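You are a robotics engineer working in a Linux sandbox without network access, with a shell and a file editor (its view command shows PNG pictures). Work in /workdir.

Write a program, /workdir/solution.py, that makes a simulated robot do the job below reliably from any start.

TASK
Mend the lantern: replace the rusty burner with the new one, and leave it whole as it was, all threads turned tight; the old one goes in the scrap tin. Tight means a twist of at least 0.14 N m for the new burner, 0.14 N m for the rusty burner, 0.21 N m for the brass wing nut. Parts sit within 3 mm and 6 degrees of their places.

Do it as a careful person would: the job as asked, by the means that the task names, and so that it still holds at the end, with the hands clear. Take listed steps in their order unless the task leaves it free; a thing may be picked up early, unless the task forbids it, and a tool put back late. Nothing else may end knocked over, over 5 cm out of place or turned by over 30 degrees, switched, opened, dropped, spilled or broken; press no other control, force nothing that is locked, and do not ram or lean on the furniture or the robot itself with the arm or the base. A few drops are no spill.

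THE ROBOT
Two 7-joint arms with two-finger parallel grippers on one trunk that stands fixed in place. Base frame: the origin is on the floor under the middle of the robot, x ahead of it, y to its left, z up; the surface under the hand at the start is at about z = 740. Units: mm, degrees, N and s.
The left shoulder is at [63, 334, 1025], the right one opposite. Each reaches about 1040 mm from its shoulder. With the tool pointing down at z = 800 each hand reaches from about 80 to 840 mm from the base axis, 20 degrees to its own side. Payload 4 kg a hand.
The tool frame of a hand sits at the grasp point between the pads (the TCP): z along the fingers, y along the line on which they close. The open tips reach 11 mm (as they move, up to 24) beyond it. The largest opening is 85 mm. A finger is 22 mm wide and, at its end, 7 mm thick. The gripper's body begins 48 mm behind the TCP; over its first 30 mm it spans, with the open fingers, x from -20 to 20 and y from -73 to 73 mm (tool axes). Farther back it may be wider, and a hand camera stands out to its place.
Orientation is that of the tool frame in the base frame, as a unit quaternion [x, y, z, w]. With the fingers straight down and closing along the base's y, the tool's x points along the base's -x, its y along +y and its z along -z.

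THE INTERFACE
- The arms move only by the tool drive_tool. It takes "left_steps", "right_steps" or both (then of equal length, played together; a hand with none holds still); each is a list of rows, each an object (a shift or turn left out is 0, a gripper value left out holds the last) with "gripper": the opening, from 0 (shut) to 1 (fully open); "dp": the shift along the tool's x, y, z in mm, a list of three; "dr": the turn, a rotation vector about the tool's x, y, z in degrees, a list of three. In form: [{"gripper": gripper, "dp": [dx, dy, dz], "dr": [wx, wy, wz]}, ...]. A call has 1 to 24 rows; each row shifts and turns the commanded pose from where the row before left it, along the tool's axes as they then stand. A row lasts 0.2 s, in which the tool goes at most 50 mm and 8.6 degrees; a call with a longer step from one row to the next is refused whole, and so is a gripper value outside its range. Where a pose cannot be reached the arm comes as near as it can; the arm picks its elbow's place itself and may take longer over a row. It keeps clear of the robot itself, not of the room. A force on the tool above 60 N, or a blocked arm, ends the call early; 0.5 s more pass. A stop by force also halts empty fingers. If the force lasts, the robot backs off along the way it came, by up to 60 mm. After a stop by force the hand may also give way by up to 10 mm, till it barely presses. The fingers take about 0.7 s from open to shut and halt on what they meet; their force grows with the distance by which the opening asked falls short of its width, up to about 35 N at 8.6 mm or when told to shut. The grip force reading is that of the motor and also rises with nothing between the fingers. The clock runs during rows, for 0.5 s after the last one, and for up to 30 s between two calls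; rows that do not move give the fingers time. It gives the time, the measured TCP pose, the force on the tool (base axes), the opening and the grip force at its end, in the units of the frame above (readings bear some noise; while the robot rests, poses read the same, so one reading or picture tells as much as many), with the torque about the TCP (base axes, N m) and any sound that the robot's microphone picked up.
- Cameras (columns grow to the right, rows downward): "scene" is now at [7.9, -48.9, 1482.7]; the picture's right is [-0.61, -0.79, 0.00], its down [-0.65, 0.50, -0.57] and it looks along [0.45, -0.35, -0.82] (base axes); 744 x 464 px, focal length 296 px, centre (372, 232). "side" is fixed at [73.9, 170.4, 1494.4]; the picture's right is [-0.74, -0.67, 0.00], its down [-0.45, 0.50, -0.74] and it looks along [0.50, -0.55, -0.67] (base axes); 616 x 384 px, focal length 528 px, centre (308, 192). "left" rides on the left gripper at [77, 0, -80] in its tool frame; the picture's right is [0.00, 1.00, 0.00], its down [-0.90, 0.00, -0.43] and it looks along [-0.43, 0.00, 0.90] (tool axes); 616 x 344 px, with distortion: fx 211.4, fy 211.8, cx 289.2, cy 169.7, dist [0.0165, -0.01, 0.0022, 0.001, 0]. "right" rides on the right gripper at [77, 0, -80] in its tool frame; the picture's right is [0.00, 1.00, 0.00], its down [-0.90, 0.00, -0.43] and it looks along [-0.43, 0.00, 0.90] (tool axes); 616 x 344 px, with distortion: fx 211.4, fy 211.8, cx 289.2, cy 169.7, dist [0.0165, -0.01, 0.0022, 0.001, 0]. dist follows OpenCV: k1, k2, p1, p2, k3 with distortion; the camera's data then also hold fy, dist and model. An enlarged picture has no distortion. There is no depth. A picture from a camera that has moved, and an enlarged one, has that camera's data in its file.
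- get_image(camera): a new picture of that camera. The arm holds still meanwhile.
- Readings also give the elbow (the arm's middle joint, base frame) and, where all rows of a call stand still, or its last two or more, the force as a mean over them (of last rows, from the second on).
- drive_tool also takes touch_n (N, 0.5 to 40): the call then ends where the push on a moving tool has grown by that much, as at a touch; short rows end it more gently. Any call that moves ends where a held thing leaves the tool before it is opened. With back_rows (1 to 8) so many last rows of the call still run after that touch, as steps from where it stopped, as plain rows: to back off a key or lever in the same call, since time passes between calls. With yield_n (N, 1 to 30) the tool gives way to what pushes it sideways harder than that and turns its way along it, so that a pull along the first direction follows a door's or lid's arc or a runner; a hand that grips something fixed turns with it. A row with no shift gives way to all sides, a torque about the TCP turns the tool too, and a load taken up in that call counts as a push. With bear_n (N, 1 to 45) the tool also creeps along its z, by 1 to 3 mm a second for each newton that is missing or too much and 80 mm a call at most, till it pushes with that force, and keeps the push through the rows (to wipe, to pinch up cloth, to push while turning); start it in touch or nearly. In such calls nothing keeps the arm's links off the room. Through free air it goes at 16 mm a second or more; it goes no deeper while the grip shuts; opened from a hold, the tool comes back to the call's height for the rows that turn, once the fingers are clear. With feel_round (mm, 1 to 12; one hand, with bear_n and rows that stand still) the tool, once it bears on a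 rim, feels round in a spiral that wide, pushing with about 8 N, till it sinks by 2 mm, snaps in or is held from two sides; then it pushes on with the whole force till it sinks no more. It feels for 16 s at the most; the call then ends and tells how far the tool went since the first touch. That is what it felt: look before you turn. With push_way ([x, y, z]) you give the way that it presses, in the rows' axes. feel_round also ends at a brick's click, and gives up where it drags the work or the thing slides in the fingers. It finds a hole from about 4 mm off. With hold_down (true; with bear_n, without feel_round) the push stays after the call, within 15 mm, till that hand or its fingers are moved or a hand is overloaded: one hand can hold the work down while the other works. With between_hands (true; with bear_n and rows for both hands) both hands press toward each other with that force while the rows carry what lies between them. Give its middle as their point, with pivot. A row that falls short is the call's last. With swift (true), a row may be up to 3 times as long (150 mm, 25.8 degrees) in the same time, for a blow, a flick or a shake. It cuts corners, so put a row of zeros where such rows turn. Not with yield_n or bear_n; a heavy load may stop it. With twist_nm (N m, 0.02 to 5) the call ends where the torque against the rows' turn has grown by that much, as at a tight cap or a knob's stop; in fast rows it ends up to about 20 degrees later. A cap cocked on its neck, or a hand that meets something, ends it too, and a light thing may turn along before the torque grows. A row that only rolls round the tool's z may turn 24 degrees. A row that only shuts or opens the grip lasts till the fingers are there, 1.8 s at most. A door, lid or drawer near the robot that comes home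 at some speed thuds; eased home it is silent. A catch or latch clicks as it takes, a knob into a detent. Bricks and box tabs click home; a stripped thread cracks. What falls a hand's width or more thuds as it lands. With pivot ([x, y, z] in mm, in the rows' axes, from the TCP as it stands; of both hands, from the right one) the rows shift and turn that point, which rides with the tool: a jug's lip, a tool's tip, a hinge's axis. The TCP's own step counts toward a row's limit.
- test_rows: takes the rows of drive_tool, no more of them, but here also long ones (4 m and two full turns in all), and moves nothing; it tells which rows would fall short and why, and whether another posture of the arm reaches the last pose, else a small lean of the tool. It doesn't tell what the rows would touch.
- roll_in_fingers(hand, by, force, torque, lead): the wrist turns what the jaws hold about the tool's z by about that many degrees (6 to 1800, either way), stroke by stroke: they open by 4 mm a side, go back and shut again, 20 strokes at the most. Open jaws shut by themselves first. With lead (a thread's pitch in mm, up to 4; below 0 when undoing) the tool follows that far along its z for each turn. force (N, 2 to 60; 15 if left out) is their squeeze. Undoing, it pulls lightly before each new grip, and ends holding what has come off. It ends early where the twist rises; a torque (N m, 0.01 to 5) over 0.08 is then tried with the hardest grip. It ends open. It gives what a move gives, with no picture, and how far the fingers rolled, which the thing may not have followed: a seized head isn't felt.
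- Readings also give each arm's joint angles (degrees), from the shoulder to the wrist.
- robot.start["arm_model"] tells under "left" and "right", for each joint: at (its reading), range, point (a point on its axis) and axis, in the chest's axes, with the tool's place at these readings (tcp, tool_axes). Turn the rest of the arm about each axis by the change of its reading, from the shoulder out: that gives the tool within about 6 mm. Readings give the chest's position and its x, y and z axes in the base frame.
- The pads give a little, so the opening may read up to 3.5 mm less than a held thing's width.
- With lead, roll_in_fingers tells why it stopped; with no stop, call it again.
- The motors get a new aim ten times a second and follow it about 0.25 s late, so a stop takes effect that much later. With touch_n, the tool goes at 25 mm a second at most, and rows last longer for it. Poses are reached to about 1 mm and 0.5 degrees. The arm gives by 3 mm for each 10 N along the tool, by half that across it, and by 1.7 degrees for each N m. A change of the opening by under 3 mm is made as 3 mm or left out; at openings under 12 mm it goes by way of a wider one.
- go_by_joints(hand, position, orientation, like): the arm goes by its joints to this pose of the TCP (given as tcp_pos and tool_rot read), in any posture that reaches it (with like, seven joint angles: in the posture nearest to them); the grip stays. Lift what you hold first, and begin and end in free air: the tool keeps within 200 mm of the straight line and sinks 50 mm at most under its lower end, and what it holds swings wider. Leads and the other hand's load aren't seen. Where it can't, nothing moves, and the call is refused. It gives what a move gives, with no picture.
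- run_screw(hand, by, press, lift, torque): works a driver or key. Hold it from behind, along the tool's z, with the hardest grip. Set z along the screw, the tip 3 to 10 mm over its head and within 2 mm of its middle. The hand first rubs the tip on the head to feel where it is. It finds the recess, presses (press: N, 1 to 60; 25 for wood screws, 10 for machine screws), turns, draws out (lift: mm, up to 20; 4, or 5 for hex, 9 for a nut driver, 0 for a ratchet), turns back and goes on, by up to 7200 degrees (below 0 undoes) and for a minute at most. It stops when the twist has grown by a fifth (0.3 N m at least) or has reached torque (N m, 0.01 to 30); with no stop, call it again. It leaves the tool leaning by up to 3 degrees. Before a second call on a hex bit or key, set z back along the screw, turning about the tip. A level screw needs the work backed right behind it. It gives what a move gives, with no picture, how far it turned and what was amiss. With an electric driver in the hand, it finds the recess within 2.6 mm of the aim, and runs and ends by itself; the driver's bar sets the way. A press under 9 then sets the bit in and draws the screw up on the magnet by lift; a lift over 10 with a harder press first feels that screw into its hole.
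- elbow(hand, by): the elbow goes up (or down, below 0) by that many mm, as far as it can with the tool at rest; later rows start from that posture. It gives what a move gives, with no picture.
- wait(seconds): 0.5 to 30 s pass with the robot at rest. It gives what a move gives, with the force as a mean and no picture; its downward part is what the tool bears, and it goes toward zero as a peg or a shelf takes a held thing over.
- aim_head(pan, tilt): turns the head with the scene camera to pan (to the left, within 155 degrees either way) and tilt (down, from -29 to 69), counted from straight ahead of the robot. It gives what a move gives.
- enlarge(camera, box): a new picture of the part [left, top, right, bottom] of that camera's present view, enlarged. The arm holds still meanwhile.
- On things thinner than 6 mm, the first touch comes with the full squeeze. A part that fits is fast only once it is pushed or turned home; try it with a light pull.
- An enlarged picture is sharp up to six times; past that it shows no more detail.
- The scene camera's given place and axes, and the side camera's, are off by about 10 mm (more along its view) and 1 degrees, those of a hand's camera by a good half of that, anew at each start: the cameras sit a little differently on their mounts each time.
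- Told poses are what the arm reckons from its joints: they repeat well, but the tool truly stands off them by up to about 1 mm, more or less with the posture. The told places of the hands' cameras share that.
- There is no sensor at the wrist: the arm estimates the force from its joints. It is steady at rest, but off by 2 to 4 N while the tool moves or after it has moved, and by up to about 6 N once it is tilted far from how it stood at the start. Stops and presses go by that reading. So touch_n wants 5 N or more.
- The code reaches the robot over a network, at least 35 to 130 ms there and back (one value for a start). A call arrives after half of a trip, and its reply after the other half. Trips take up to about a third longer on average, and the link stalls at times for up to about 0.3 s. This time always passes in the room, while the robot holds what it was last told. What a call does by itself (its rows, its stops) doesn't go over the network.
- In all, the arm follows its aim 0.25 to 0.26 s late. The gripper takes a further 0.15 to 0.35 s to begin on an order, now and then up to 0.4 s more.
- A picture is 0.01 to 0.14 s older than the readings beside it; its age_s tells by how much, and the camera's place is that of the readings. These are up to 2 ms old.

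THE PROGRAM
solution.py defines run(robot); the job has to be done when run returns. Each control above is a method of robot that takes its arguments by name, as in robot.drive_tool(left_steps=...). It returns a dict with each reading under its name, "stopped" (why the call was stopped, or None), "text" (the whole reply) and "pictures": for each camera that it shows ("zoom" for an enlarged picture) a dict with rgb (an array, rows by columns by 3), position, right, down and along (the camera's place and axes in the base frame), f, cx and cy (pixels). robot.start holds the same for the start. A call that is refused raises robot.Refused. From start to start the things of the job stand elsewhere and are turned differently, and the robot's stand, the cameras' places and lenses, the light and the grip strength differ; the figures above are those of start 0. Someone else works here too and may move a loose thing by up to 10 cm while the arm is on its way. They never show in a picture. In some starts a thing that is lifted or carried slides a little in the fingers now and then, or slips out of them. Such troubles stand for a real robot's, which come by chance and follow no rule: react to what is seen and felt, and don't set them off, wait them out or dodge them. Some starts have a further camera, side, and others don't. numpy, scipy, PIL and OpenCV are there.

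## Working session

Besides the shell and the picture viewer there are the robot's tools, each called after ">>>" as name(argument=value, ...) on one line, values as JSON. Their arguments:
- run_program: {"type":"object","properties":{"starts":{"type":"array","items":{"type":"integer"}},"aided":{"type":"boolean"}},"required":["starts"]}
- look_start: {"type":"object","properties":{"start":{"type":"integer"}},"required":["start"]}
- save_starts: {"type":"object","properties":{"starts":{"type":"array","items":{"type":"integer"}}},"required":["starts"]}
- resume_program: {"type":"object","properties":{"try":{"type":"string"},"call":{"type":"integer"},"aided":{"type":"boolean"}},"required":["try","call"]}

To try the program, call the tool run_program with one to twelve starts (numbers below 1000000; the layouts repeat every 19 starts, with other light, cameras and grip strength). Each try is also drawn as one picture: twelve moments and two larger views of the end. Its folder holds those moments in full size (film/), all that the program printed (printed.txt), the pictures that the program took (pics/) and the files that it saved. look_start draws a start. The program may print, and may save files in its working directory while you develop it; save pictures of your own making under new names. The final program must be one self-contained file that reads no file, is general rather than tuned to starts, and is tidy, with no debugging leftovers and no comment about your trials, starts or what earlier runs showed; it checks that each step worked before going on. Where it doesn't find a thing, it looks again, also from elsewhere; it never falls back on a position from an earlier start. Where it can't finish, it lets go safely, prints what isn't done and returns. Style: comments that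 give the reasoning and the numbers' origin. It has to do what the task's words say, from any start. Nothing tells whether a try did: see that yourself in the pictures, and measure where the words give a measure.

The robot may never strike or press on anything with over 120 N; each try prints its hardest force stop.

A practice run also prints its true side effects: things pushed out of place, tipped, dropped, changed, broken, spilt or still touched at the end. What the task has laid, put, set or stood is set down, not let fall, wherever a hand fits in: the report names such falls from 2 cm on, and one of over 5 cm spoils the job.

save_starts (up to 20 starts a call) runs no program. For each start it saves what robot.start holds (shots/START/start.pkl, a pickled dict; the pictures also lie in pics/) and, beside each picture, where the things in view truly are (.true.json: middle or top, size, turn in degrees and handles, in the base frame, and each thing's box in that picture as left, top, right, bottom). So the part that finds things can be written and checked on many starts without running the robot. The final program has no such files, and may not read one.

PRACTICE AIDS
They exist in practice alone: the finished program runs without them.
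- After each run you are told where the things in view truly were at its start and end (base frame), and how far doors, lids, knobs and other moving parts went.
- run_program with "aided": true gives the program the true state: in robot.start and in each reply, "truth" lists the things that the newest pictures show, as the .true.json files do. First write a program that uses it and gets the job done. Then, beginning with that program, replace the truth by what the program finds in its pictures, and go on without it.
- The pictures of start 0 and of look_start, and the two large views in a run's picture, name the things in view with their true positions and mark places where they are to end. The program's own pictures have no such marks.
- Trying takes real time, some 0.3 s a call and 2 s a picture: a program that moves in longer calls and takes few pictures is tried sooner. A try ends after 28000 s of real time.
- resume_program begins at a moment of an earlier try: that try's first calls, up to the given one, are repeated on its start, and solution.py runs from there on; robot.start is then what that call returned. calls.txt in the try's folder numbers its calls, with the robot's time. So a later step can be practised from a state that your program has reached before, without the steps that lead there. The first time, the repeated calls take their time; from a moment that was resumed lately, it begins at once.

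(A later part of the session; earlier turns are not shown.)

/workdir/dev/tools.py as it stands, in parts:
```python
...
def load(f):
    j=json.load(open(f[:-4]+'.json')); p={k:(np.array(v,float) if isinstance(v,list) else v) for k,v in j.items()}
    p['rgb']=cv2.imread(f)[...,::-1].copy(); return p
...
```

View /tmp/m.png

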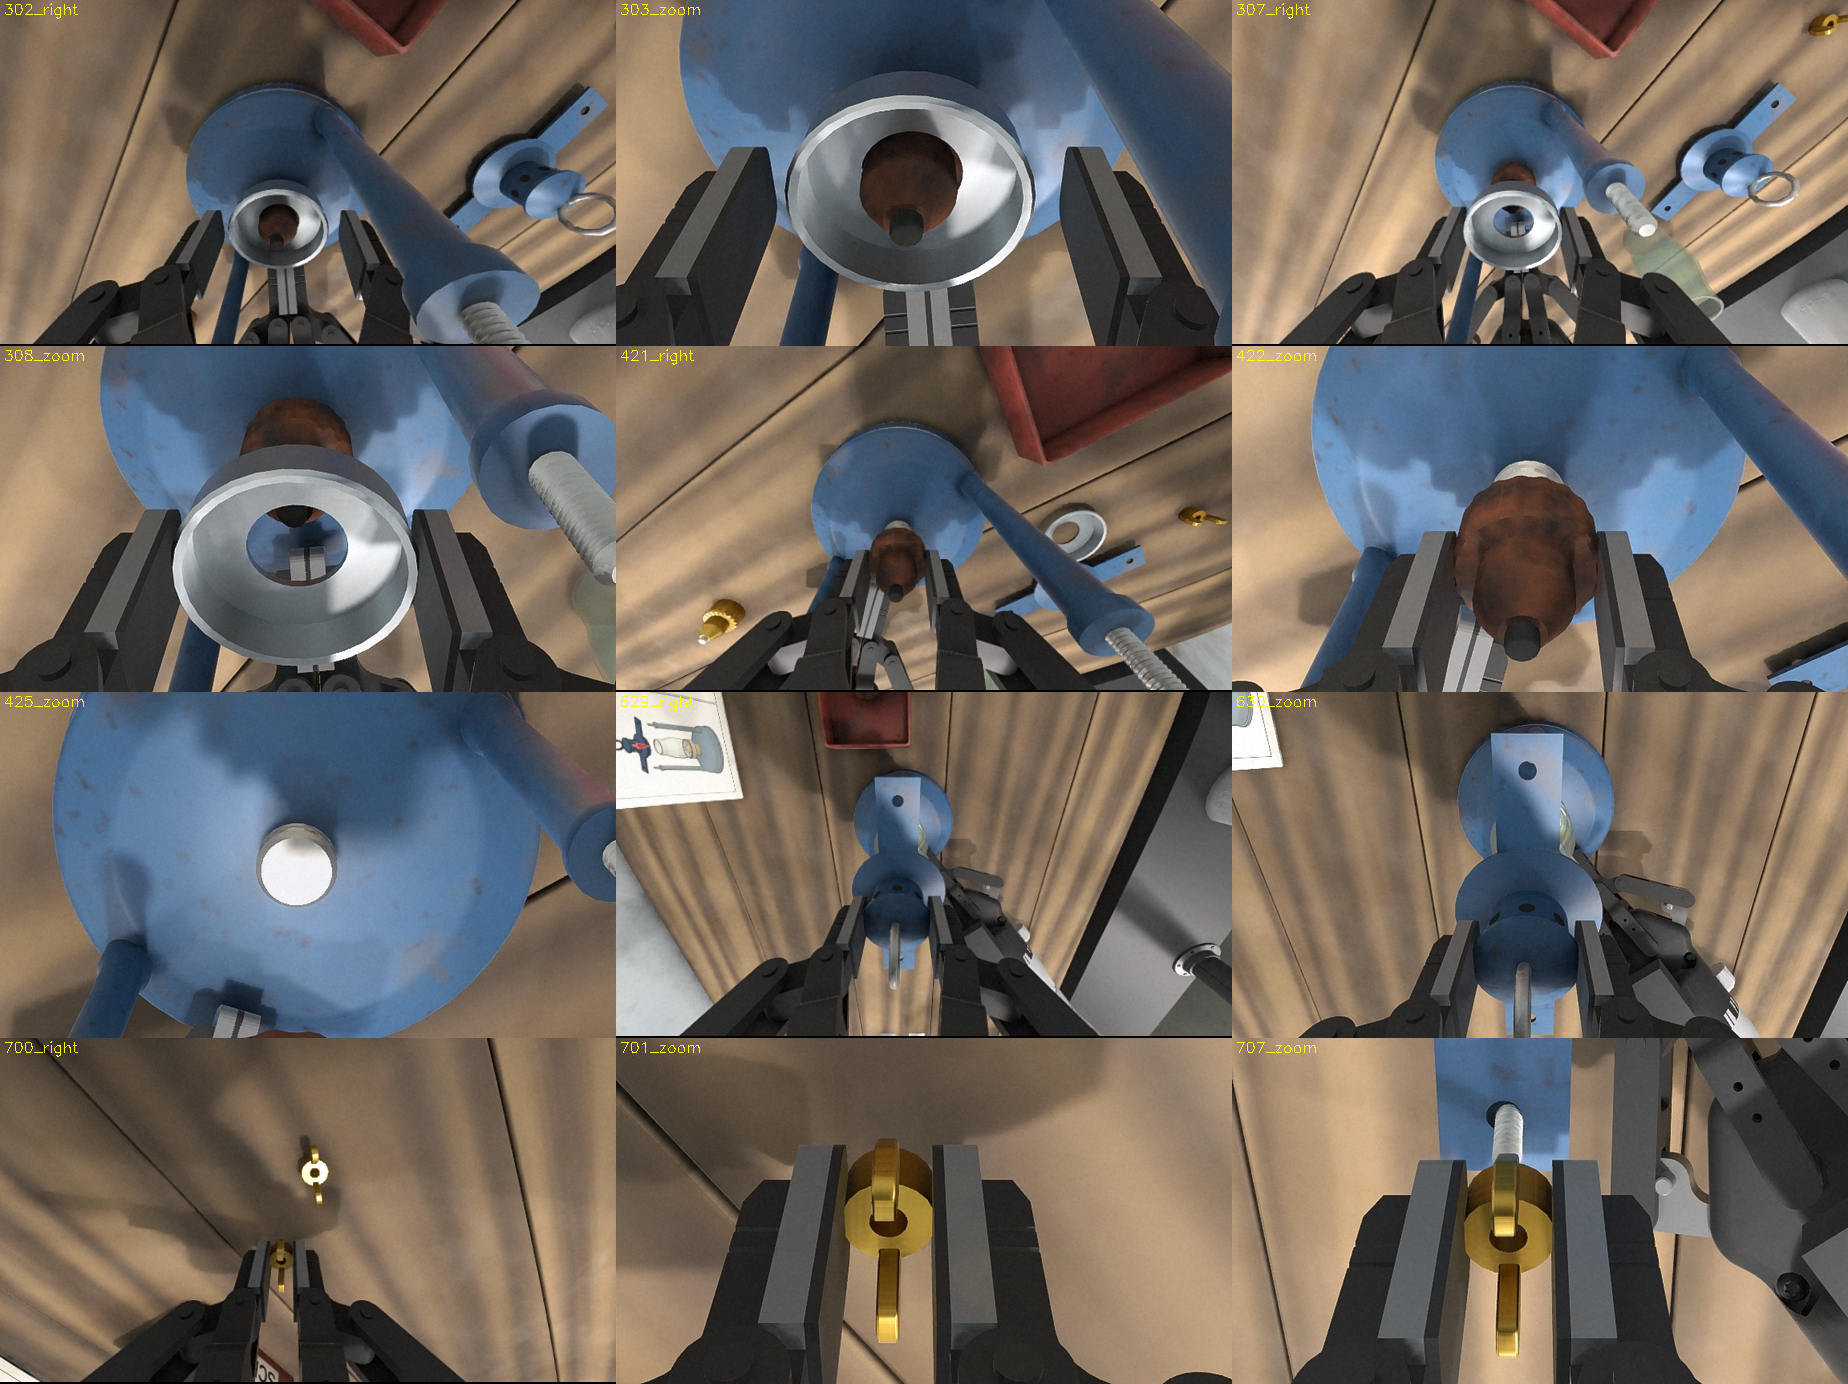

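```bash
cd /workdir; df -h . | tail -1; ls runs/027_start0/pics | head -30; cat runs/027_start0/pics/701_zoom.json; echo; tail -5 runs/027_start0/calls.txt; cat > /tmp/a.py <<'E'
import pickle,numpy as np,cv2
from scipy.spatial.transform import Rotation as Rot
np.set_printoptions(precision=2,suppress=True,linewidth=200)
ims=[]
for s in range(19):
    d=pickle.load(open(f'shots/{s}/start.pkl','rb'))
    out=[]
    for h in ('right','left'):
        R=Rot.from_quat(d[h+'_tool_rot']).as_matrix(); p=np.array(d[h+'_tcp_pos']); c=d['pictures'][h]
        C=np.stack([c['right'],c['down'],c['along']],1)
        a=np.radians(25.5); N=np.array([[0,1,0],[-np.cos(a),0,-np.sin(a)],[-np.sin(a),0,np.cos(a)]]).T
        out+= [R.T@(c['position']-p), Rot.from_matrix(N.T@R.T@C).as_rotvec(degrees=True)]
    print(s,*out,d['right_width'])
    ims.append(d['pictures']['right']['rgb'][170:,100:500,::-1])
cv2.imwrite('/tmp/m.png',np.vstack([np.hstack(ims[i:i+4]) for i in range(0,16,4)]))
E
python3 /tmp/a.py
```

```text
/dev/vda        252G  1.7G   80G   3% /
689_zoom.json
689_zoom.png
700_right.json
700_right.png
701_zoom.json
701_zoom.png
706_right.json
706_right.png
707_zoom.json
707_zoom.png
732_right.json
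732_right.png
733_zoom.json
733_zoom.png
{"position": [398.7, -595.6, 860.7], "right": [-0.8333, 0.5528, -0.0031], "down": [0.4976, 0.7524, 0.4315], "along": [0.2409, 0.358, -0.9021], "f": 820.1, "cx": 302.9, "cy": -20.3, "age_s": 0.124}
656 951.2 s drive_tool
657 952.0 s drive_tool
658 954.4 s drive_tool
659 954.5 s get_image
660 954.6 s enlarge
0 [ 76.24  -0.9  -80.25] [ 0.06  0.01 -0.09] [ 76.5   0.3 -80.9] [-0.01  0.04 -0.08] 85.3
1 [ 75.54  -0.16 -79.95] [-0.02  0.09 -0.05] [ 77.1   0.5 -81.1] [-0.04  0.05 -0.07] 85.3
2 [ 76.74   1.54 -80.06] [0.15 0.07 0.02] [ 77.7  -0.1 -81.2] [ 0.06 -0.02  0.01] 85.3
3 [ 76.7   1.2 -79.9] [-0.08 -0.07  0.08] [ 77.3   0.2 -80.6] [0.   0.   0.03] 85.3
4 [ 76.4    1.26 -79.7 ] [-0.02  0.02  0.01] [ 77.6   0.4 -81.3] [-0.01  0.04  0.01] 85.1
5 [ 76.     0.54 -79.5 ] [-0.06  0.07  0.02] [ 77.2   0.6 -81. ] [ 0.    0.04 -0.06] 85.2
6 [ 79.    0.3 -79.3] [-0.05 -0.04  0.09] [ 77.   -0.9 -81.4] [ 0.01 -0.02  0.12] 85.0
7 [ 76.24   0.85 -80.05] [ 0.04 -0.02 -0.02] [ 77.3   0.4 -80.5] [-0.02 -0.07 -0.03] 85.2
8 [ 75.6   -0.34 -79.7 ] [ 0.14  0.04 -0.03] [ 76.9   0.9 -81.2] [ 0.1   0.08 -0.  ] 85.3
9 [ 76.34   0.85 -80.05] [ 0.1  -0.02  0.02] [ 77.4   0.3 -81.2] [ 0.05 -0.04  0.03] 85.2
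10 [ 76.3   0.7 -80. ] [-0.04  0.04  0.09] [ 77.4   0.5 -80.9] [-0.03  0.08  0.11] 85.2
11 [ 78.1   0.  -79.8] [0.01 0.07 0.13] [ 76.6   -0.85 -81.1 ] [0.08 0.04 0.08] 85.2
12 [ 76.94  -1.31 -79.95] [ 0.06  0.08 -0.08] [ 76.28   0.19 -81.01] [ 0.08  0.05 -0.06] 85.3
13 [ 77.38   0.86 -79.91] [ 0.1  -0.04  0.02] [ 77.4   -0.21 -80.7 ] [ 0.06  0.07 -0.02] 85.3
14 [ 77.94   0.26 -79.66] [ 0.01 -0.11  0.01] [ 76.9   -0.79 -81.1 ] [-0.01 -0.11  0.03] 85.2
15 [ 77.9  -0.4 -80. ] [0.05 0.09 0.08] [ 76.8   -0.76 -81.1 ] [-0.02  0.13  0.1 ] 85.3
16 [ 77.14   1.11 -79.85] [-0.09 -0.03 -0.02] [ 77.34  -0.01 -80.65] [-0.09 -0.01  0.02] 85.1
17 [ 76.6  -1.3 -79.9] [ 0.06  0.   -0.06] [ 76.4    0.55 -81.  ] [ 0.03 -0.04 -0.02] 85.2
18 [ 77.56   1.06 -79.64] [-0.12 -0.09 -0.01] [ 77.5  -0.3 -81.3] [-0.08 -0.1  -0.02] 85.2
```

View /tmp/m.png

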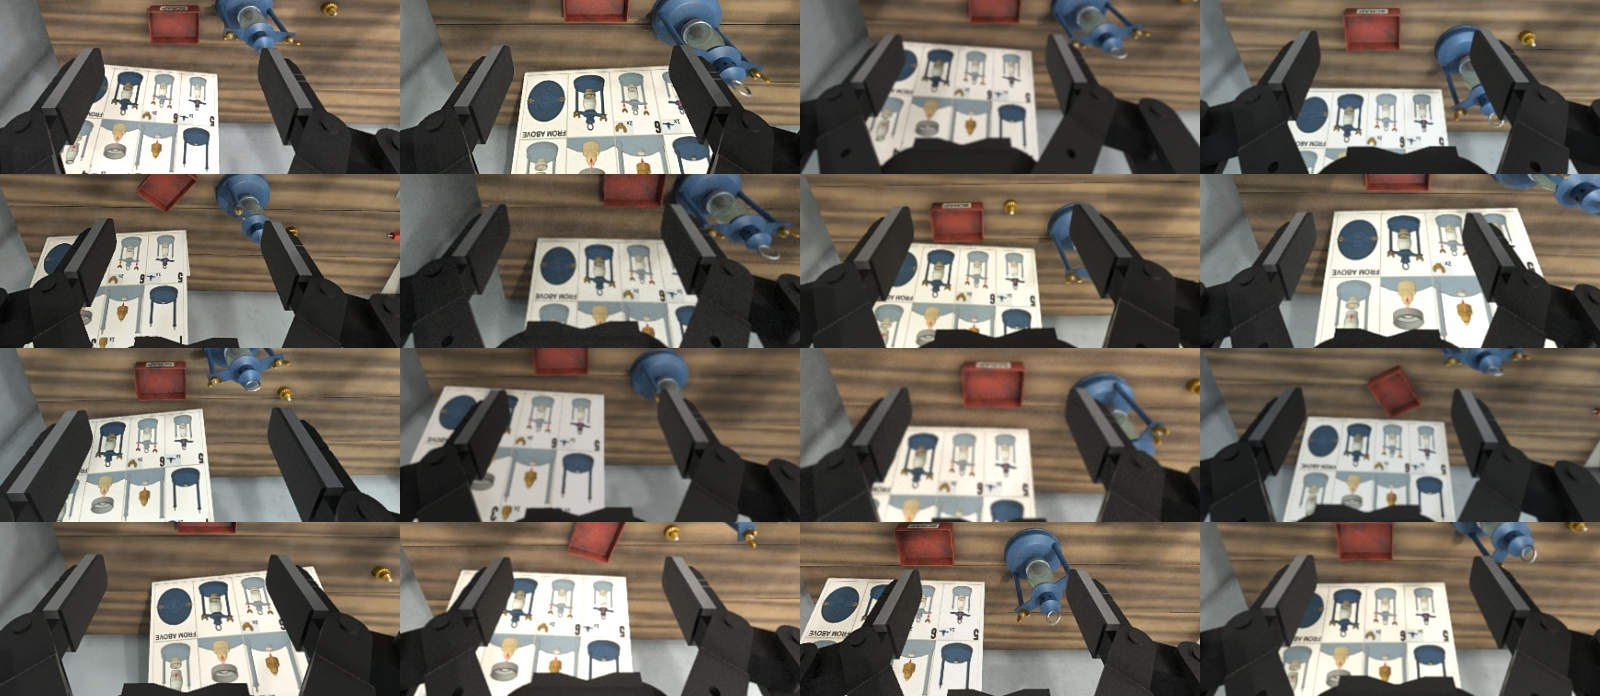

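```bash
mkdir -p /workdir/src && cd /workdir && cat > src/a_geometry.py <<'E'
import math
from dataclasses import dataclass

import cv2
import numpy as np
from scipy.spatial.transform import Rotation

BENCH = 740.0                 # height of the bench top, from the robot's description
UP = np.array([0.0, 0.0, 1.0])


class Trouble(Exception):
    """A step did not work; the message says which."""


class Dropped(Trouble):
    """The held part is no longer in the fingers."""


# ---------------------------------------------------------------- poses (4 x 4 matrices; mm, degrees)

def frame(origin=(0, 0, 0), turn=(0, 0, 0)):
    """A pose from a position and a rotation vector."""
    pose = np.eye(4)
    pose[:3, :3] = Rotation.from_rotvec(turn, degrees=True).as_matrix()
    pose[:3, 3] = origin
    return pose


def upright(xy, heading=0.0, z=BENCH):
    return frame((xy[0], xy[1], z), (0, 0, heading))


def pointing_down(point, bearing, lean=0.0):
    """A tool pose. The camera stands toward `bearing`; `lean` swings the tips toward the camera's side."""
    return frame(point, (0, 0, bearing)) @ frame(turn=(180, 0, 0)) @ frame(turn=(0, lean, 0))


def shifted(pose, dx=0.0, dy=0.0, dz=0.0):
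    return frame((dx, dy, dz)) @ pose


def spun(pose, angle):
    """The pose turned about the vertical through its own origin."""
    turned = frame(turn=(0, 0, angle)) @ pose
    turned[:3, 3] = pose[:3, 3]
    return turned


def apply(pose, points):
    return np.asarray(points, float) @ pose[:3, :3].T + pose[:3, 3]


def between(a, b):
    """Pose b in the axes of pose a."""
    return np.linalg.solve(a, b)


def turn_of(pose):
    return Rotation.from_matrix(pose[:3, :3]).as_rotvec(degrees=True)


def azimuth(vector):
    return math.degrees(math.atan2(vector[1], vector[0]))


def heading_of(pose):
    return azimuth(pose[:3, 0])


def tilt_of(pose):
    return math.degrees(math.acos(np.clip(pose[2, 2], -1, 1)))


def toward(angle):
    return np.array([math.cos(math.radians(angle)), math.sin(math.radians(angle))])


def wrap(angle, period=360.0):
    return (angle + period / 2) % period - period / 2


def length(vector):
    return float(np.linalg.norm(vector))


def apart(a, b):
    """Level distance between the origins of two poses."""
    return length(a[:2, 3] - b[:2, 3])


def blend(a, b, share, spin=0.0):
    """The pose `share` of the way from a to b; `spin` says which way round the vertical it goes."""
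    rest = turn_of(between(a, spun(b, -spin)))
    pose = spun(a @ frame(turn=share * rest), share * spin)
    pose[:3, 3] = a[:3, 3] + share * (b[:3, 3] - a[:3, 3])
    return pose


def line(a, b, step=40.0, spin=0.0, turn=8.2):
    """Poses from a (left out) to b, close enough for one row each (the limits: 50 mm, 8.6 degrees)."""
    angle = abs(spin) + length(turn_of(between(a, spun(b, -spin))))
    count = max(1, math.ceil(max(length(b[:3, 3] - a[:3, 3]) / step, angle / turn) - 1e-6))
    return [blend(a, b, (i + 1) / count, spin) for i in range(count)]
E
cat > /tmp/exp.py <<'E'
def run(robot):
    import time
    o=robot.start
    def P(o,h): 
        T=np.eye(4); T[:3,:3]=Rotation.from_quat(o[h+'_tool_rot']).as_matrix(); T[:3,3]=o[h+'_tcp_pos']; return T
    def sh(tag,o,h): print(tag,o['t'],o[h+'_tcp_pos'],o[h+'_tool_rot'],o[h+'_joint angles'],o[h+'_elbow'],o['stopped'],'real %.1f'%(time.time()%1000))
    def mount(o):
        r=robot.enlarge(camera='right',box=[200,60,400,260]); c=r['pictures']['zoom']
        print('   keys',[k for k in r if not k.startswith(('left','right'))],'right_tcp_pos' in r,c['rgb'].shape,c['f'],c['cx'],c['cy'],np.round(apply(np.linalg.inv(P(o,'right')),c['position']),2))
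    def gbj(h,T,like=None):
        k={} if like is None else {'like':like}
        try: o=robot.go_by_joints(hand=h,position=T[:3,3].tolist(),orientation=Rotation.from_matrix(T[:3,:3]).as_quat().tolist(),**k); sh('gbj',o,h); return o
        except robot.Refused as e: print('refused',e)
    sh('start',o,'right')
    try:
        o=robot.drive_tool(right_steps=[{'dp':[20,0,0],'dr':[0,0,20]}]); sh('row',o,'right')
    except robot.Refused as e: print('refused',e)
    mount(o)
    gbj('left',pointing_down((400,300,1100),180))
    gbj('left',pointing_down((430,200,1080),100),[20,10,0,80,0,90,-115])
    o=gbj('right',pointing_down((480,-200,1080),20),[15,10,0,80,0,90,0]); mount(o)
    o=gbj('right',pointing_down((480,-200,1080),110)); mount(o)
    o=gbj('right',pointing_down((485,-200,1075),110)); mount(o)
    o=gbj('right',pointing_down((380,-450,900),0)); mount(o)
    print(robot.enlarge(camera='right',box=[200,20,300,320])['pictures']['zoom']['rgb'].shape)
    try: print(robot.enlarge(camera='right',box=[-20,20,300,380])['pictures']['zoom']['rgb'].shape)
    except robot.Refused as e: print('refused',e)
    gbj('left',pointing_down((480,60,960),100,-60))
    o=robot.elbow(hand='left',by=200); sh('elbow',o,'left')
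    o=robot.elbow(hand='right',by=-60); sh('elbow',o,'right')
    o=robot.elbow(hand='right',by=200); sh('elbow',o,'right')
E
cat src/a_geometry.py /tmp/exp.py > solution.py
```

```text
(no output)
```

>>> run_program(starts=[0,10,12,4], aided=true)

```text
start 0: the program ran to its end; ended at 48 s after 18 calls; force stops 0; side effects: none; picture: runs/030_start0/film.png
truly, at the start (base frame, mm): lantern tank middle [519.0, -271.0, 820.0], turned -95.0 degrees; globe cup middle [519.0, -271.0, 805.0], turned -95.0 degrees; glass globe middle [519.0, -271.0, 842.0], turned -95.0 degrees; lantern hood middle [519.0, -271.0, 913.0], turned -95.0 degrees; new burner middle [530.0, -48.0, 759.0], turned -162.0 degrees; brass wing nut middle [524.0, -211.0, 896.0], turned -95.0 degrees; brass wing nut middle [514.0, -331.0, 896.0], turned -95.0 degrees; rusty burner middle [519.0, -271.0, 802.0], turned -95.0 degrees; scrap tin top [575.0, -450.0, 744.0], turned -90.0 degrees
truly, at the end (base frame, mm): lantern tank middle [519.0, -271.0, 820.0], turned -95.0 degrees; globe cup middle [519.0, -271.0, 805.0], turned -95.0 degrees; glass globe middle [519.0, -271.0, 842.0], turned -95.0 degrees; lantern hood middle [519.0, -271.0, 913.0], turned -95.0 degrees; new burner middle [530.0, -48.0, 759.0], turned -162.0 degrees; brass wing nut middle [524.0, -211.0, 896.0], turned -95.0 degrees; brass wing nut middle [514.0, -331.0, 896.0], turned -95.0 degrees; rusty burner middle [519.0, -271.0, 802.0], turned -95.0 degrees; scrap tin top [575.0, -450.0, 744.0], turned -90.0 degrees; scrap tin middle [575.0, -450.0, 757.0], turned -90.0 degrees; fork bracket middle [510.0, 292.0, 802.0], turned -90.0 degrees; fork bracket middle [585.0, 292.0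, 802.0], turned -90.0 degrees
0.0 [350.9, -415.2, 1159.5] [0.0, 1.0, 0.0, 0.001] [-19.0, -1.4, -2.3, 87.1, -0.1, 94.3, -163.3] [47.9, -332.1, 1445.0] None real 882.9
refused row 1 steps farther than a row can; nothing moved
   keys ['stopped', 'text', '1.74 times; it has an f, cx and cy of its own', 'truth', 'pictures'] False (346, 616, 3) 368.1 289.5 190.4 [ 76.34  -0.9  -80.25]
gbj 4.5 [399.9, 300.1, 1100.0] [-0.001, 1.0, 0.003, 0.0] [119.0, -32.4, 75.8, 94.0, 31.5, 94.3, 136.7] [175.9, 517.1, 1384.0] None real 884.6
gbj 18.1 [429.7, 200.3, 1079.6] [0.644, 0.765, -0.002, 0.0] [24.9, 11.1, 7.4, 87.9, -1.6, 81.3, -117.2] [135.9, 300.9, 1437.9] None real 887.8
gbj 27.2 [480.2, -199.6, 1079.3] [0.985, 0.175, -0.001, 0.0] [19.7, 17.7, 3.7, 79.0, -1.2, 83.5, 4.1] [181.9, -291.9, 1425.9] None real 890.2
   keys ['stopped', 'text', '1.74 times; it has an f, cx and cy of its own', 'truth', 'pictures'] False (346, 616, 3) 368.1 289.5 190.4 [ 77.     1.33 -80.15]
gbj 31.8 [480.3, -200.3, 1080.3] [0.574, 0.819, 0.001, 0.0] [-12.9, 23.6, -46.5, 77.9, 17.0, 85.4, 77.6] [217.9, -374.0, 1412.2] None real 891.8
   keys ['stopped', 'text', '1.74 times; it has an f, cx and cy of its own', 'truth', 'pictures'] False (346, 616, 3) 368.1 289.5 190.4 [ 75.95   0.11 -79.71]
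gbj 32.6 [485.2, -200.2, 1074.9] [0.574, 0.819, 0.0, 0.0] [-12.6, 24.4, -46.1, 77.8, 17.4, 84.9, 77.5] [223.9, -374.0, 1410.2] None real 892.6
   keys ['stopped', 'text', '1.74 times; it has an f, cx and cy of its own', 'truth', 'pictures'] False (346, 616, 3) 368.1 289.5 190.4 [ 7.586e+01 -2.000e-02 -7.980e+01]
gbj 36.2 [379.5, -450.4, 899.4] [1.0, 0.003, 0.0, -0.002] [-15.3, 16.1, 7.0, 118.4, -3.0, 45.8, 24.5] [172.0, -365.9, 1429.0] None real 894.0
   keys ['stopped', 'text', '1.74 times; it has an f, cx and cy of its own', 'truth', 'pictures'] False (346, 616, 3) 368.1 289.5 190.4 [ 77.5    0.74 -80.1 ]
(346, 616, 3)
refused -20 is not a number from 0 to 616
gbj 40.8 [480.1, 59.9, 960.1] [0.556, 0.665, -0.323, 0.381] [-33.0, 42.0, -49.7, 117.7, -63.7, 30.3, -47.5] [289.0, 488.0, 1341.0] None real 895.9
elbow 42.8 [480.1, 60.1, 959.7] [0.556, 0.665, -0.322, 0.381] [-8.7, 31.7, -12.9, 118.6, -79.6, 52.5, -36.7] [277.0, 369.1, 1382.9] None real 896.7
elbow 46.0 [379.6, -450.3, 899.7] [1.0, -0.002, 0.0, -0.001] [33.6, 33.8, 79.4, 119.8, -39.3, 59.9, 65.8] [265.1, -206.1, 1371.1] None real 897.6
elbow 48.4 [380.0, -450.3, 899.9] [1.0, -0.002, 0.0, -0.002] [3.8, 17.2, 31.0, 119.0, -12.3, 46.9, 34.3] [188.2, -328.1, 1425.9] None real 898.4

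start 10: the program ran to its end; ended at 47 s after 18 calls; force stops 0; side effects: none; picture: runs/030_start10/film.png
truly, at the start (base frame, mm): lantern tank middle [723.0, -153.0, 820.0], turned -12.0 degrees; globe cup middle [723.0, -153.0, 805.0], turned -12.0 degrees; glass globe middle [723.0, -153.0, 842.0], turned -12.0 degrees; lantern hood middle [723.0, -153.0, 913.0], turned -12.0 degrees; new burner middle [681.0, 55.0, 759.0], turned 151.0 degrees; brass wing nut middle [664.0, -141.0, 896.0], turned -12.0 degrees; brass wing nut middle [782.0, -165.0, 896.0], turned -12.0 degrees; rusty burner middle [723.0, -153.0, 802.0], turned -12.0 degrees; scrap tin top [675.0, -400.0, 744.0], turned -90.0 degrees; scrap tin middle [675.0, -400.0, 757.0], turned -90.0 degrees
truly, at the end (base frame, mm): lantern tank middle [723.0, -153.0, 820.0], turned -12.0 degrees; globe cup middle [723.0, -153.0, 805.0], turned -12.0 degrees; glass globe middle [723.0, -153.0, 842.0], turned -12.0 degrees; lantern hood middle [723.0, -153.0, 913.0], turned -12.0 degrees; new burner middle [681.0, 55.0, 759.0], turned 151.0 degrees; brass wing nut middle [664.0, -141.0, 896.0], turned -12.0 degrees; brass wing nut middle [782.0, -165.0, 896.0], turned -12.0 degrees; rusty burner middle [723.0, -153.0, 802.0], turned -12.0 degrees; scrap tin top [675.0, -400.0, 744.0], turned -90.0 degrees; scrap tin middle [675.0, -400.0, 757.0], turned -90.0 degrees; fork bracket middle [610.0, 342.0, 802.0], turned -90.0 degrees; fork bracket middle [685.0, 342.0, 802.0], turned -90.0 degrees
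.0 [473.7, -410.6, 1059.1] [0.0, 1.0, 0.0, 0.0] [28.5, 20.8, 57.0, 87.1, -17.5, 81.6, -150.7] [200.1, -264.0, 1415.9] None real 882.9
refused row 1 steps farther than a row can; nothing moved
   keys ['stopped', 'text', '1.74 times; it has an f, cx and cy of its own', 'truth', 'pictures'] False (346, 616, 3) 368.1 289.5 190.4 [ 76.4   0.7 -80.1]
gbj 4.5 [400.0, 300.2, 1100.1] [-0.003, 1.0, -0.001, -0.001] [119.0, -32.9, 75.4, 93.9, 31.6, 94.5, 136.3] [176.9, 519.9, 1381.9] None real 884.6
gbj 18.0 [430.0, 199.8, 1079.9] [0.643, 0.765, 0.002, -0.001] [26.4, 11.0, 8.8, 87.9, -1.5, 81.2, -117.4] [134.8, 299.0, 1437.9] None real 887.8
gbj 26.5 [480.3, -199.7, 1079.4] [0.985, 0.173, -0.002, 0.001] [21.4, 17.7, 6.1, 79.0, -1.8, 83.6, 4.5] [182.1, -287.9, 1425.2] None real 889.9
   keys ['stopped', 'text', '1.74 times; it has an f, cx and cy of its own', 'truth', 'pictures'] False (346, 616, 3) 368.1 289.5 190.4 [ 77.46  -0.31 -80.03]
gbj 30.9 [480.2, -199.9, 1080.4] [0.573, 0.819, -0.001, 0.0] [-12.6, 23.7, -46.2, 77.7, 16.9, 85.8, 77.6] [219.0, -372.9, 1412.1] None real 891.5
   keys ['stopped', 'text', '1.74 times; it has an f, cx and cy of its own', 'truth', 'pictures'] False (346, 616, 3) 368.1 289.5 190.4 [ 77.26   0.84 -79.89]
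gbj 31.8 [485.3, -199.6, 1075.2] [0.574, 0.819, -0.002, -0.002] [-12.1, 24.7, -45.9, 77.3, 17.4, 85.5, 77.4] [225.9, -372.8, 1409.1] None real 892.2
   keys ['stopped', 'text', '1.74 times; it has an f, cx and cy of its own', 'truth', 'pictures'] False (346, 616, 3) 368.1 289.5 190.4 [ 77.36   0.9  -79.73]
gbj 35.3 [379.6, -450.0, 900.0] [1.0, 0.001, -0.001, -0.002] [-18.1, 16.1, 3.5, 118.3, -1.5, 45.8, 22.6] [169.2, -371.2, 1429.0] None real 893.5
   keys ['stopped', 'text', '1.74 times; it has an f, cx and cy of its own', 'truth', 'pictures'] False (346, 616, 3) 368.1 289.5 190.4 [ 77.54  -0.76 -80.05]
(346, 616, 3)
refused -20 is not a number from 0 to 616
gbj 39.7 [480.1, 60.2, 959.9] [0.555, 0.665, -0.322, 0.382] [-33.4, 42.3, -50.3, 117.8, -63.5, 29.8, -47.6] [289.0, 491.0, 1338.9] None real 895.4
elbow 41.8 [480.0, 60.0, 960.0] [0.556, 0.664, -0.322, 0.382] [-9.1, 31.8, -13.5, 118.7, -79.6, 52.3, -36.6] [277.1, 370.1, 1383.1] None real 896.1
elbow 45.0 [380.1, -449.7, 900.2] [1.0, 0.002, 0.0, -0.001] [34.0, 34.7, 80.5, 119.8, -40.1, 60.8, 67.1] [269.0, -201.9, 1367.1] None real 896.8
elbow 47.0 [380.5, -450.0, 900.2] [1.0, 0.002, 0.0, -0.001] [12.8, 18.9, 42.8, 119.2, -17.3, 48.1, 40.4] [197.8, -306.0, 1421.9] None real 897.4

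start 12: the program ran to its end; ended at 48 s after 18 calls; force stops 0; side effects: none; picture: runs/030_start12/film.png
truly, at the start (base frame, mm): lantern tank middle [494.0, -187.0, 820.0], turned -93.0 degrees; globe cup middle [494.0, -187.0, 805.0], turned -93.0 degrees; glass globe middle [494.0, -187.0, 842.0], turned -93.0 degrees; lantern hood middle [494.0, -187.0, 913.0], turned -93.0 degrees; new burner middle [751.0, 56.0, 759.0], turned 134.0 degrees; brass wing nut middle [498.0, -127.0, 896.0], turned -93.0 degrees; brass wing nut middle [491.0, -247.0, 896.0], turned -93.0 degrees; rusty burner middle [494.0, -187.0, 802.0], turned -93.0 degrees; scrap tin top [575.0, -400.0, 744.0], turned -90.0 degrees; scrap tin middle [575.0, -400.0, 757.0], turned -90.0 degrees
truly, at the end (base frame, mm): lantern tank middle [494.0, -187.0, 820.0], turned -93.0 degrees; globe cup middle [494.0, -187.0, 805.0], turned -93.0 degrees; glass globe middle [494.0, -187.0, 842.0], turned -93.0 degrees; lantern hood middle [494.0, -187.0, 913.0], turned -93.0 degrees; new burner middle [751.0, 56.0, 759.0], turned 134.0 degrees; brass wing nut middle [498.0, -127.0, 896.0], turned -93.0 degrees; brass wing nut middle [491.0, -247.0, 896.0], turned -93.0 degrees; rusty burner middle [494.0, -187.0, 802.0], turned -93.0 degrees; scrap tin top [575.0, -400.0, 744.0], turned -90.0 degrees; scrap tin middle [575.0, -400.0, 757.0], turned -90.0 degrees; fork bracket middle [510.0, 342.0, 802.0], turned -90.0 degrees; fork bracket middle [585.0, 342.0, 802.0], turned -90.0 degrees
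 -442.2, 1109.9] [-0.001, 1.0, -0.001, 0.001] [29.0, 24.5, 70.6, 78.0, -23.1, 93.0, -141.3] [222.2, -251.1, 1405.0] None real 882.7
refused row 1 steps farther than a row can; nothing moved
   keys ['stopped', 'text', '1.74 times; it has an f, cx and cy of its own', 'truth', 'pictures'] False (346, 616, 3) 368.1 289.5 190.4 [ 76.94  -1.31 -79.95]
gbj 4.6 [400.0, 299.6, 1100.0] [0.0, 1.0, 0.001, -0.001] [119.1, -32.5, 75.8, 94.0, 31.4, 94.3, 136.8] [176.0, 518.0, 1382.9] None real 884.5
gbj 18.1 [430.0, 200.3, 1080.1] [0.643, 0.765, 0.001, 0.001] [25.3, 11.0, 7.7, 88.0, -1.4, 81.1, -117.5] [135.1, 300.1, 1438.0] None real 887.6
gbj 26.2 [479.6, -199.7, 1079.9] [0.985, 0.174, 0.0, -0.003] [20.9, 17.5, 5.7, 79.2, -2.0, 83.4, 4.8] [181.0, -290.0, 1426.2] None real 889.6
   keys ['stopped', 'text', '1.74 times; it has an f, cx and cy of its own', 'truth', 'pictures'] False (346, 616, 3) 368.1 289.5 190.4 [ 76.81   1.32 -79.83]
gbj 30.8 [480.0, -199.9, 1080.0] [0.575, 0.818, 0.001, -0.001] [-12.8, 23.6, -46.4, 77.9, 16.9, 85.5, 77.4] [219.1, -374.1, 1412.0] None real 891.3
   keys ['stopped', 'text', '1.74 times; it has an f, cx and cy of its own', 'truth', 'pictures'] False (346, 616, 3) 368.1 289.5 190.4 [ 76.05  -0.1  -79.69]
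gbj 31.7 [484.7, -199.4, 1074.9] [0.576, 0.818, 0.001, -0.001] [-12.5, 24.4, -46.1, 77.8, 17.3, 85.0, 77.3] [224.2, -374.1, 1410.0] None real 892.0
   keys ['stopped', 'text', '1.74 times; it has an f, cx and cy of its own', 'truth', 'pictures'] False (346, 616, 3) 368.1 289.5 190.4 [ 75.99  -0.35 -79.59]
gbj 35.2 [379.9, -450.0, 900.0] [1.0, -0.002, -0.001, 0.001] [-16.0, 16.0, 5.7, 118.3, -2.0, 45.8, 22.7] [170.8, -367.0, 1429.0] None real 893.3
   keys ['stopped', 'text', '1.74 times; it has an f, cx and cy of its own', 'truth', 'pictures'] False (346, 616, 3) 368.1 289.5 190.4 [ 77.25   1.35 -79.75]
(346, 616, 3)
refused -20 is not a number from 0 to 616
gbj 39.8 [480.5, 60.5, 960.1] [0.558, 0.663, -0.321, 0.382] [-33.7, 42.5, -50.9, 117.6, -62.3, 29.4, -48.4] [289.0, 492.0, 1337.8] None real 895.1
elbow 41.9 [480.2, 59.7, 960.0] [0.558, 0.663, -0.321, 0.382] [-9.5, 31.8, -14.1, 118.5, -79.3, 51.9, -36.6] [276.9, 372.1, 1383.0] None real 895.7
elbow 45.2 [379.7, -450.1, 899.7] [1.0, -0.001, -0.002, 0.002] [33.8, 34.0, 79.4, 119.8, -39.0, 59.9, 65.5] [265.0, -205.0, 1370.0] None real 896.4
elbow 47.6 [379.9, -450.3, 900.0] [1.0, -0.001, -0.001, 0.002] [6.4, 17.6, 33.9, 119.0, -13.0, 47.0, 35.1] [189.9, -322.0, 1425.1] None real 897.1

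start 4: the program ran to its end; ended at 47 s after 18 calls; force stops 0; side effects: none; picture: runs/030_start4/film.png
truly, at the start (base frame, mm): lantern tank middle [595.0, -103.0, 820.0], turned -135.0 degrees; globe cup middle [595.0, -103.0, 805.0], turned -135.0 degrees; glass globe middle [595.0, -103.0, 842.0], turned -135.0 degrees; lantern hood middle [595.0, -103.0, 913.0], turned -135.0 degrees; new burner middle [725.0, 55.0, 759.0], turned -63.0 degrees; brass wing nut middle [637.0, -61.0, 896.0], turned -135.0 degrees; brass wing nut middle [553.0, -146.0, 896.0], turned -135.0 degrees; rusty burner middle [595.0, -103.0, 802.0], turned -135.0 degrees; scrap tin top [564.0, -305.0, 744.0], turned 140.0 degrees; scrap tin middle [564.0, -305.0, 757.0], turned 140.0 degrees
truly, at the end (base frame, mm): lantern tank middle [595.0, -103.0, 820.0], turned -135.0 degrees; globe cup middle [595.0, -103.0, 805.0], turned -135.0 degrees; glass globe middle [595.0, -103.0, 842.0], turned -135.0 degrees; lantern hood middle [595.0, -103.0, 913.0], turned -135.0 degrees; new burner middle [725.0, 55.0, 759.0], turned -63.0 degrees; brass wing nut middle [637.0, -61.0, 896.0], turned -135.0 degrees; brass wing nut middle [553.0, -146.0, 896.0], turned -135.0 degrees; rusty burner middle [595.0, -103.0, 802.0], turned -135.0 degrees; scrap tin top [564.0, -305.0, 744.0], turned 140.0 degrees; scrap tin middle [564.0, -305.0, 757.0], turned 140.0 degrees; fork bracket middle [510.0, 342.0, 802.0], turned -90.0 degrees; fork bracket middle [585.0, 342.0, 802.0], turned -90.0 degrees
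0.0 [388.9, -244.8, 1157.2] [0.0, 1.0, 0.001, 0.0] [-47.3, 19.4, -86.7, 80.9, 19.5, 97.4, 143.4] [143.0, -436.0, 1423.9] None real 882.7
refused row 1 steps farther than a row can; nothing moved
   keys ['stopped', 'text', '1.74 times; it has an f, cx and cy of its own', 'truth', 'pictures'] False (346, 616, 3) 368.1 289.5 190.4 [ 76.3    1.26 -79.7 ]
gbj 4.9 [399.7, 299.8, 1099.8] [-0.003, 1.0, -0.001, 0.0] [118.8, -32.8, 75.3, 94.1, 31.6, 94.4, 136.3] [175.9, 519.9, 1381.9] None real 884.5
gbj 18.4 [429.5, 200.0, 1080.1] [0.642, 0.767, 0.002, 0.0] [24.6, 10.9, 6.6, 88.0, -1.1, 81.1, -118.2] [135.0, 300.9, 1438.1] None real 887.6
gbj 26.1 [480.0, -199.8, 1080.2] [0.985, 0.174, -0.002, -0.001] [19.0, 17.7, 2.8, 78.8, -0.9, 83.7, 3.9] [182.7, -293.1, 1425.9] None real 889.6
   keys ['stopped', 'text', '1.74 times; it has an f, cx and cy of its own', 'truth', 'pictures'] False (346, 616, 3) 368.1 289.5 190.4 [ 77.97  -1.16 -80.08]
gbj 30.6 [480.2, -200.0, 1080.0] [0.574, 0.819, 0.001, -0.001] [-12.2, 23.3, -45.0, 77.8, 16.1, 85.4, 78.3] [217.0, -371.0, 1412.9] None real 891.2
   keys ['stopped', 'text', '1.74 times; it has an f, cx and cy of its own', 'truth', 'pictures'] False (346, 616, 3) 368.1 289.5 190.4 [ 77.92   1.11 -80.08]
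gbj 31.4 [485.6, -199.6, 1075.4] [0.574, 0.819, 0.001, -0.001] [-11.8, 24.2, -44.7, 77.5, 16.6, 85.0, 78.2] [223.1, -371.0, 1411.1] None real 891.9
   keys ['stopped', 'text', '1.74 times; it has an f, cx and cy of its own', 'truth', 'pictures'] False (346, 616, 3) 368.1 289.5 190.4 [ 77.95   1.02 -79.88]
gbj 34.9 [380.2, -450.7, 899.8] [1.0, -0.001, 0.001, -0.002] [-16.8, 16.1, 5.3, 118.3, -2.3, 45.7, 23.4] [170.9, -369.2, 1429.2] None real 893.2
   keys ['stopped', 'text', '1.74 times; it has an f, cx and cy of its own', 'truth', 'pictures'] False (346, 616, 3) 368.1 289.5 190.4 [ 77.56  -1.47 -79.44]
(346, 616, 3)
refused -20 is not a number from 0 to 616
gbj 39.3 [479.6, 60.2, 959.7] [0.557, 0.665, -0.32, 0.381] [-33.5, 42.4, -50.7, 117.8, -62.6, 29.4, -48.3] [288.9, 491.0, 1339.0] None real 895.0
elbow 41.3 [479.8, 60.1, 960.2] [0.558, 0.664, -0.321, 0.381] [-8.9, 31.6, -13.4, 118.5, -79.3, 52.2, -37.0] [276.1, 369.1, 1384.1] None real 895.6
elbow 44.5 [379.8, -450.2, 899.9] [1.0, 0.001, 0.001, 0.0] [34.1, 34.9, 80.9, 120.0, -40.4, 60.8, 67.5] [270.0, -200.9, 1365.9] None real 896.4
elbow 46.6 [379.9, -450.0, 900.1] [1.0, 0.0, 0.001, -0.001] [13.3, 19.0, 43.5, 119.4, -17.7, 48.0, 40.8] [199.0, -305.1, 1420.9] None real 897.1
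```

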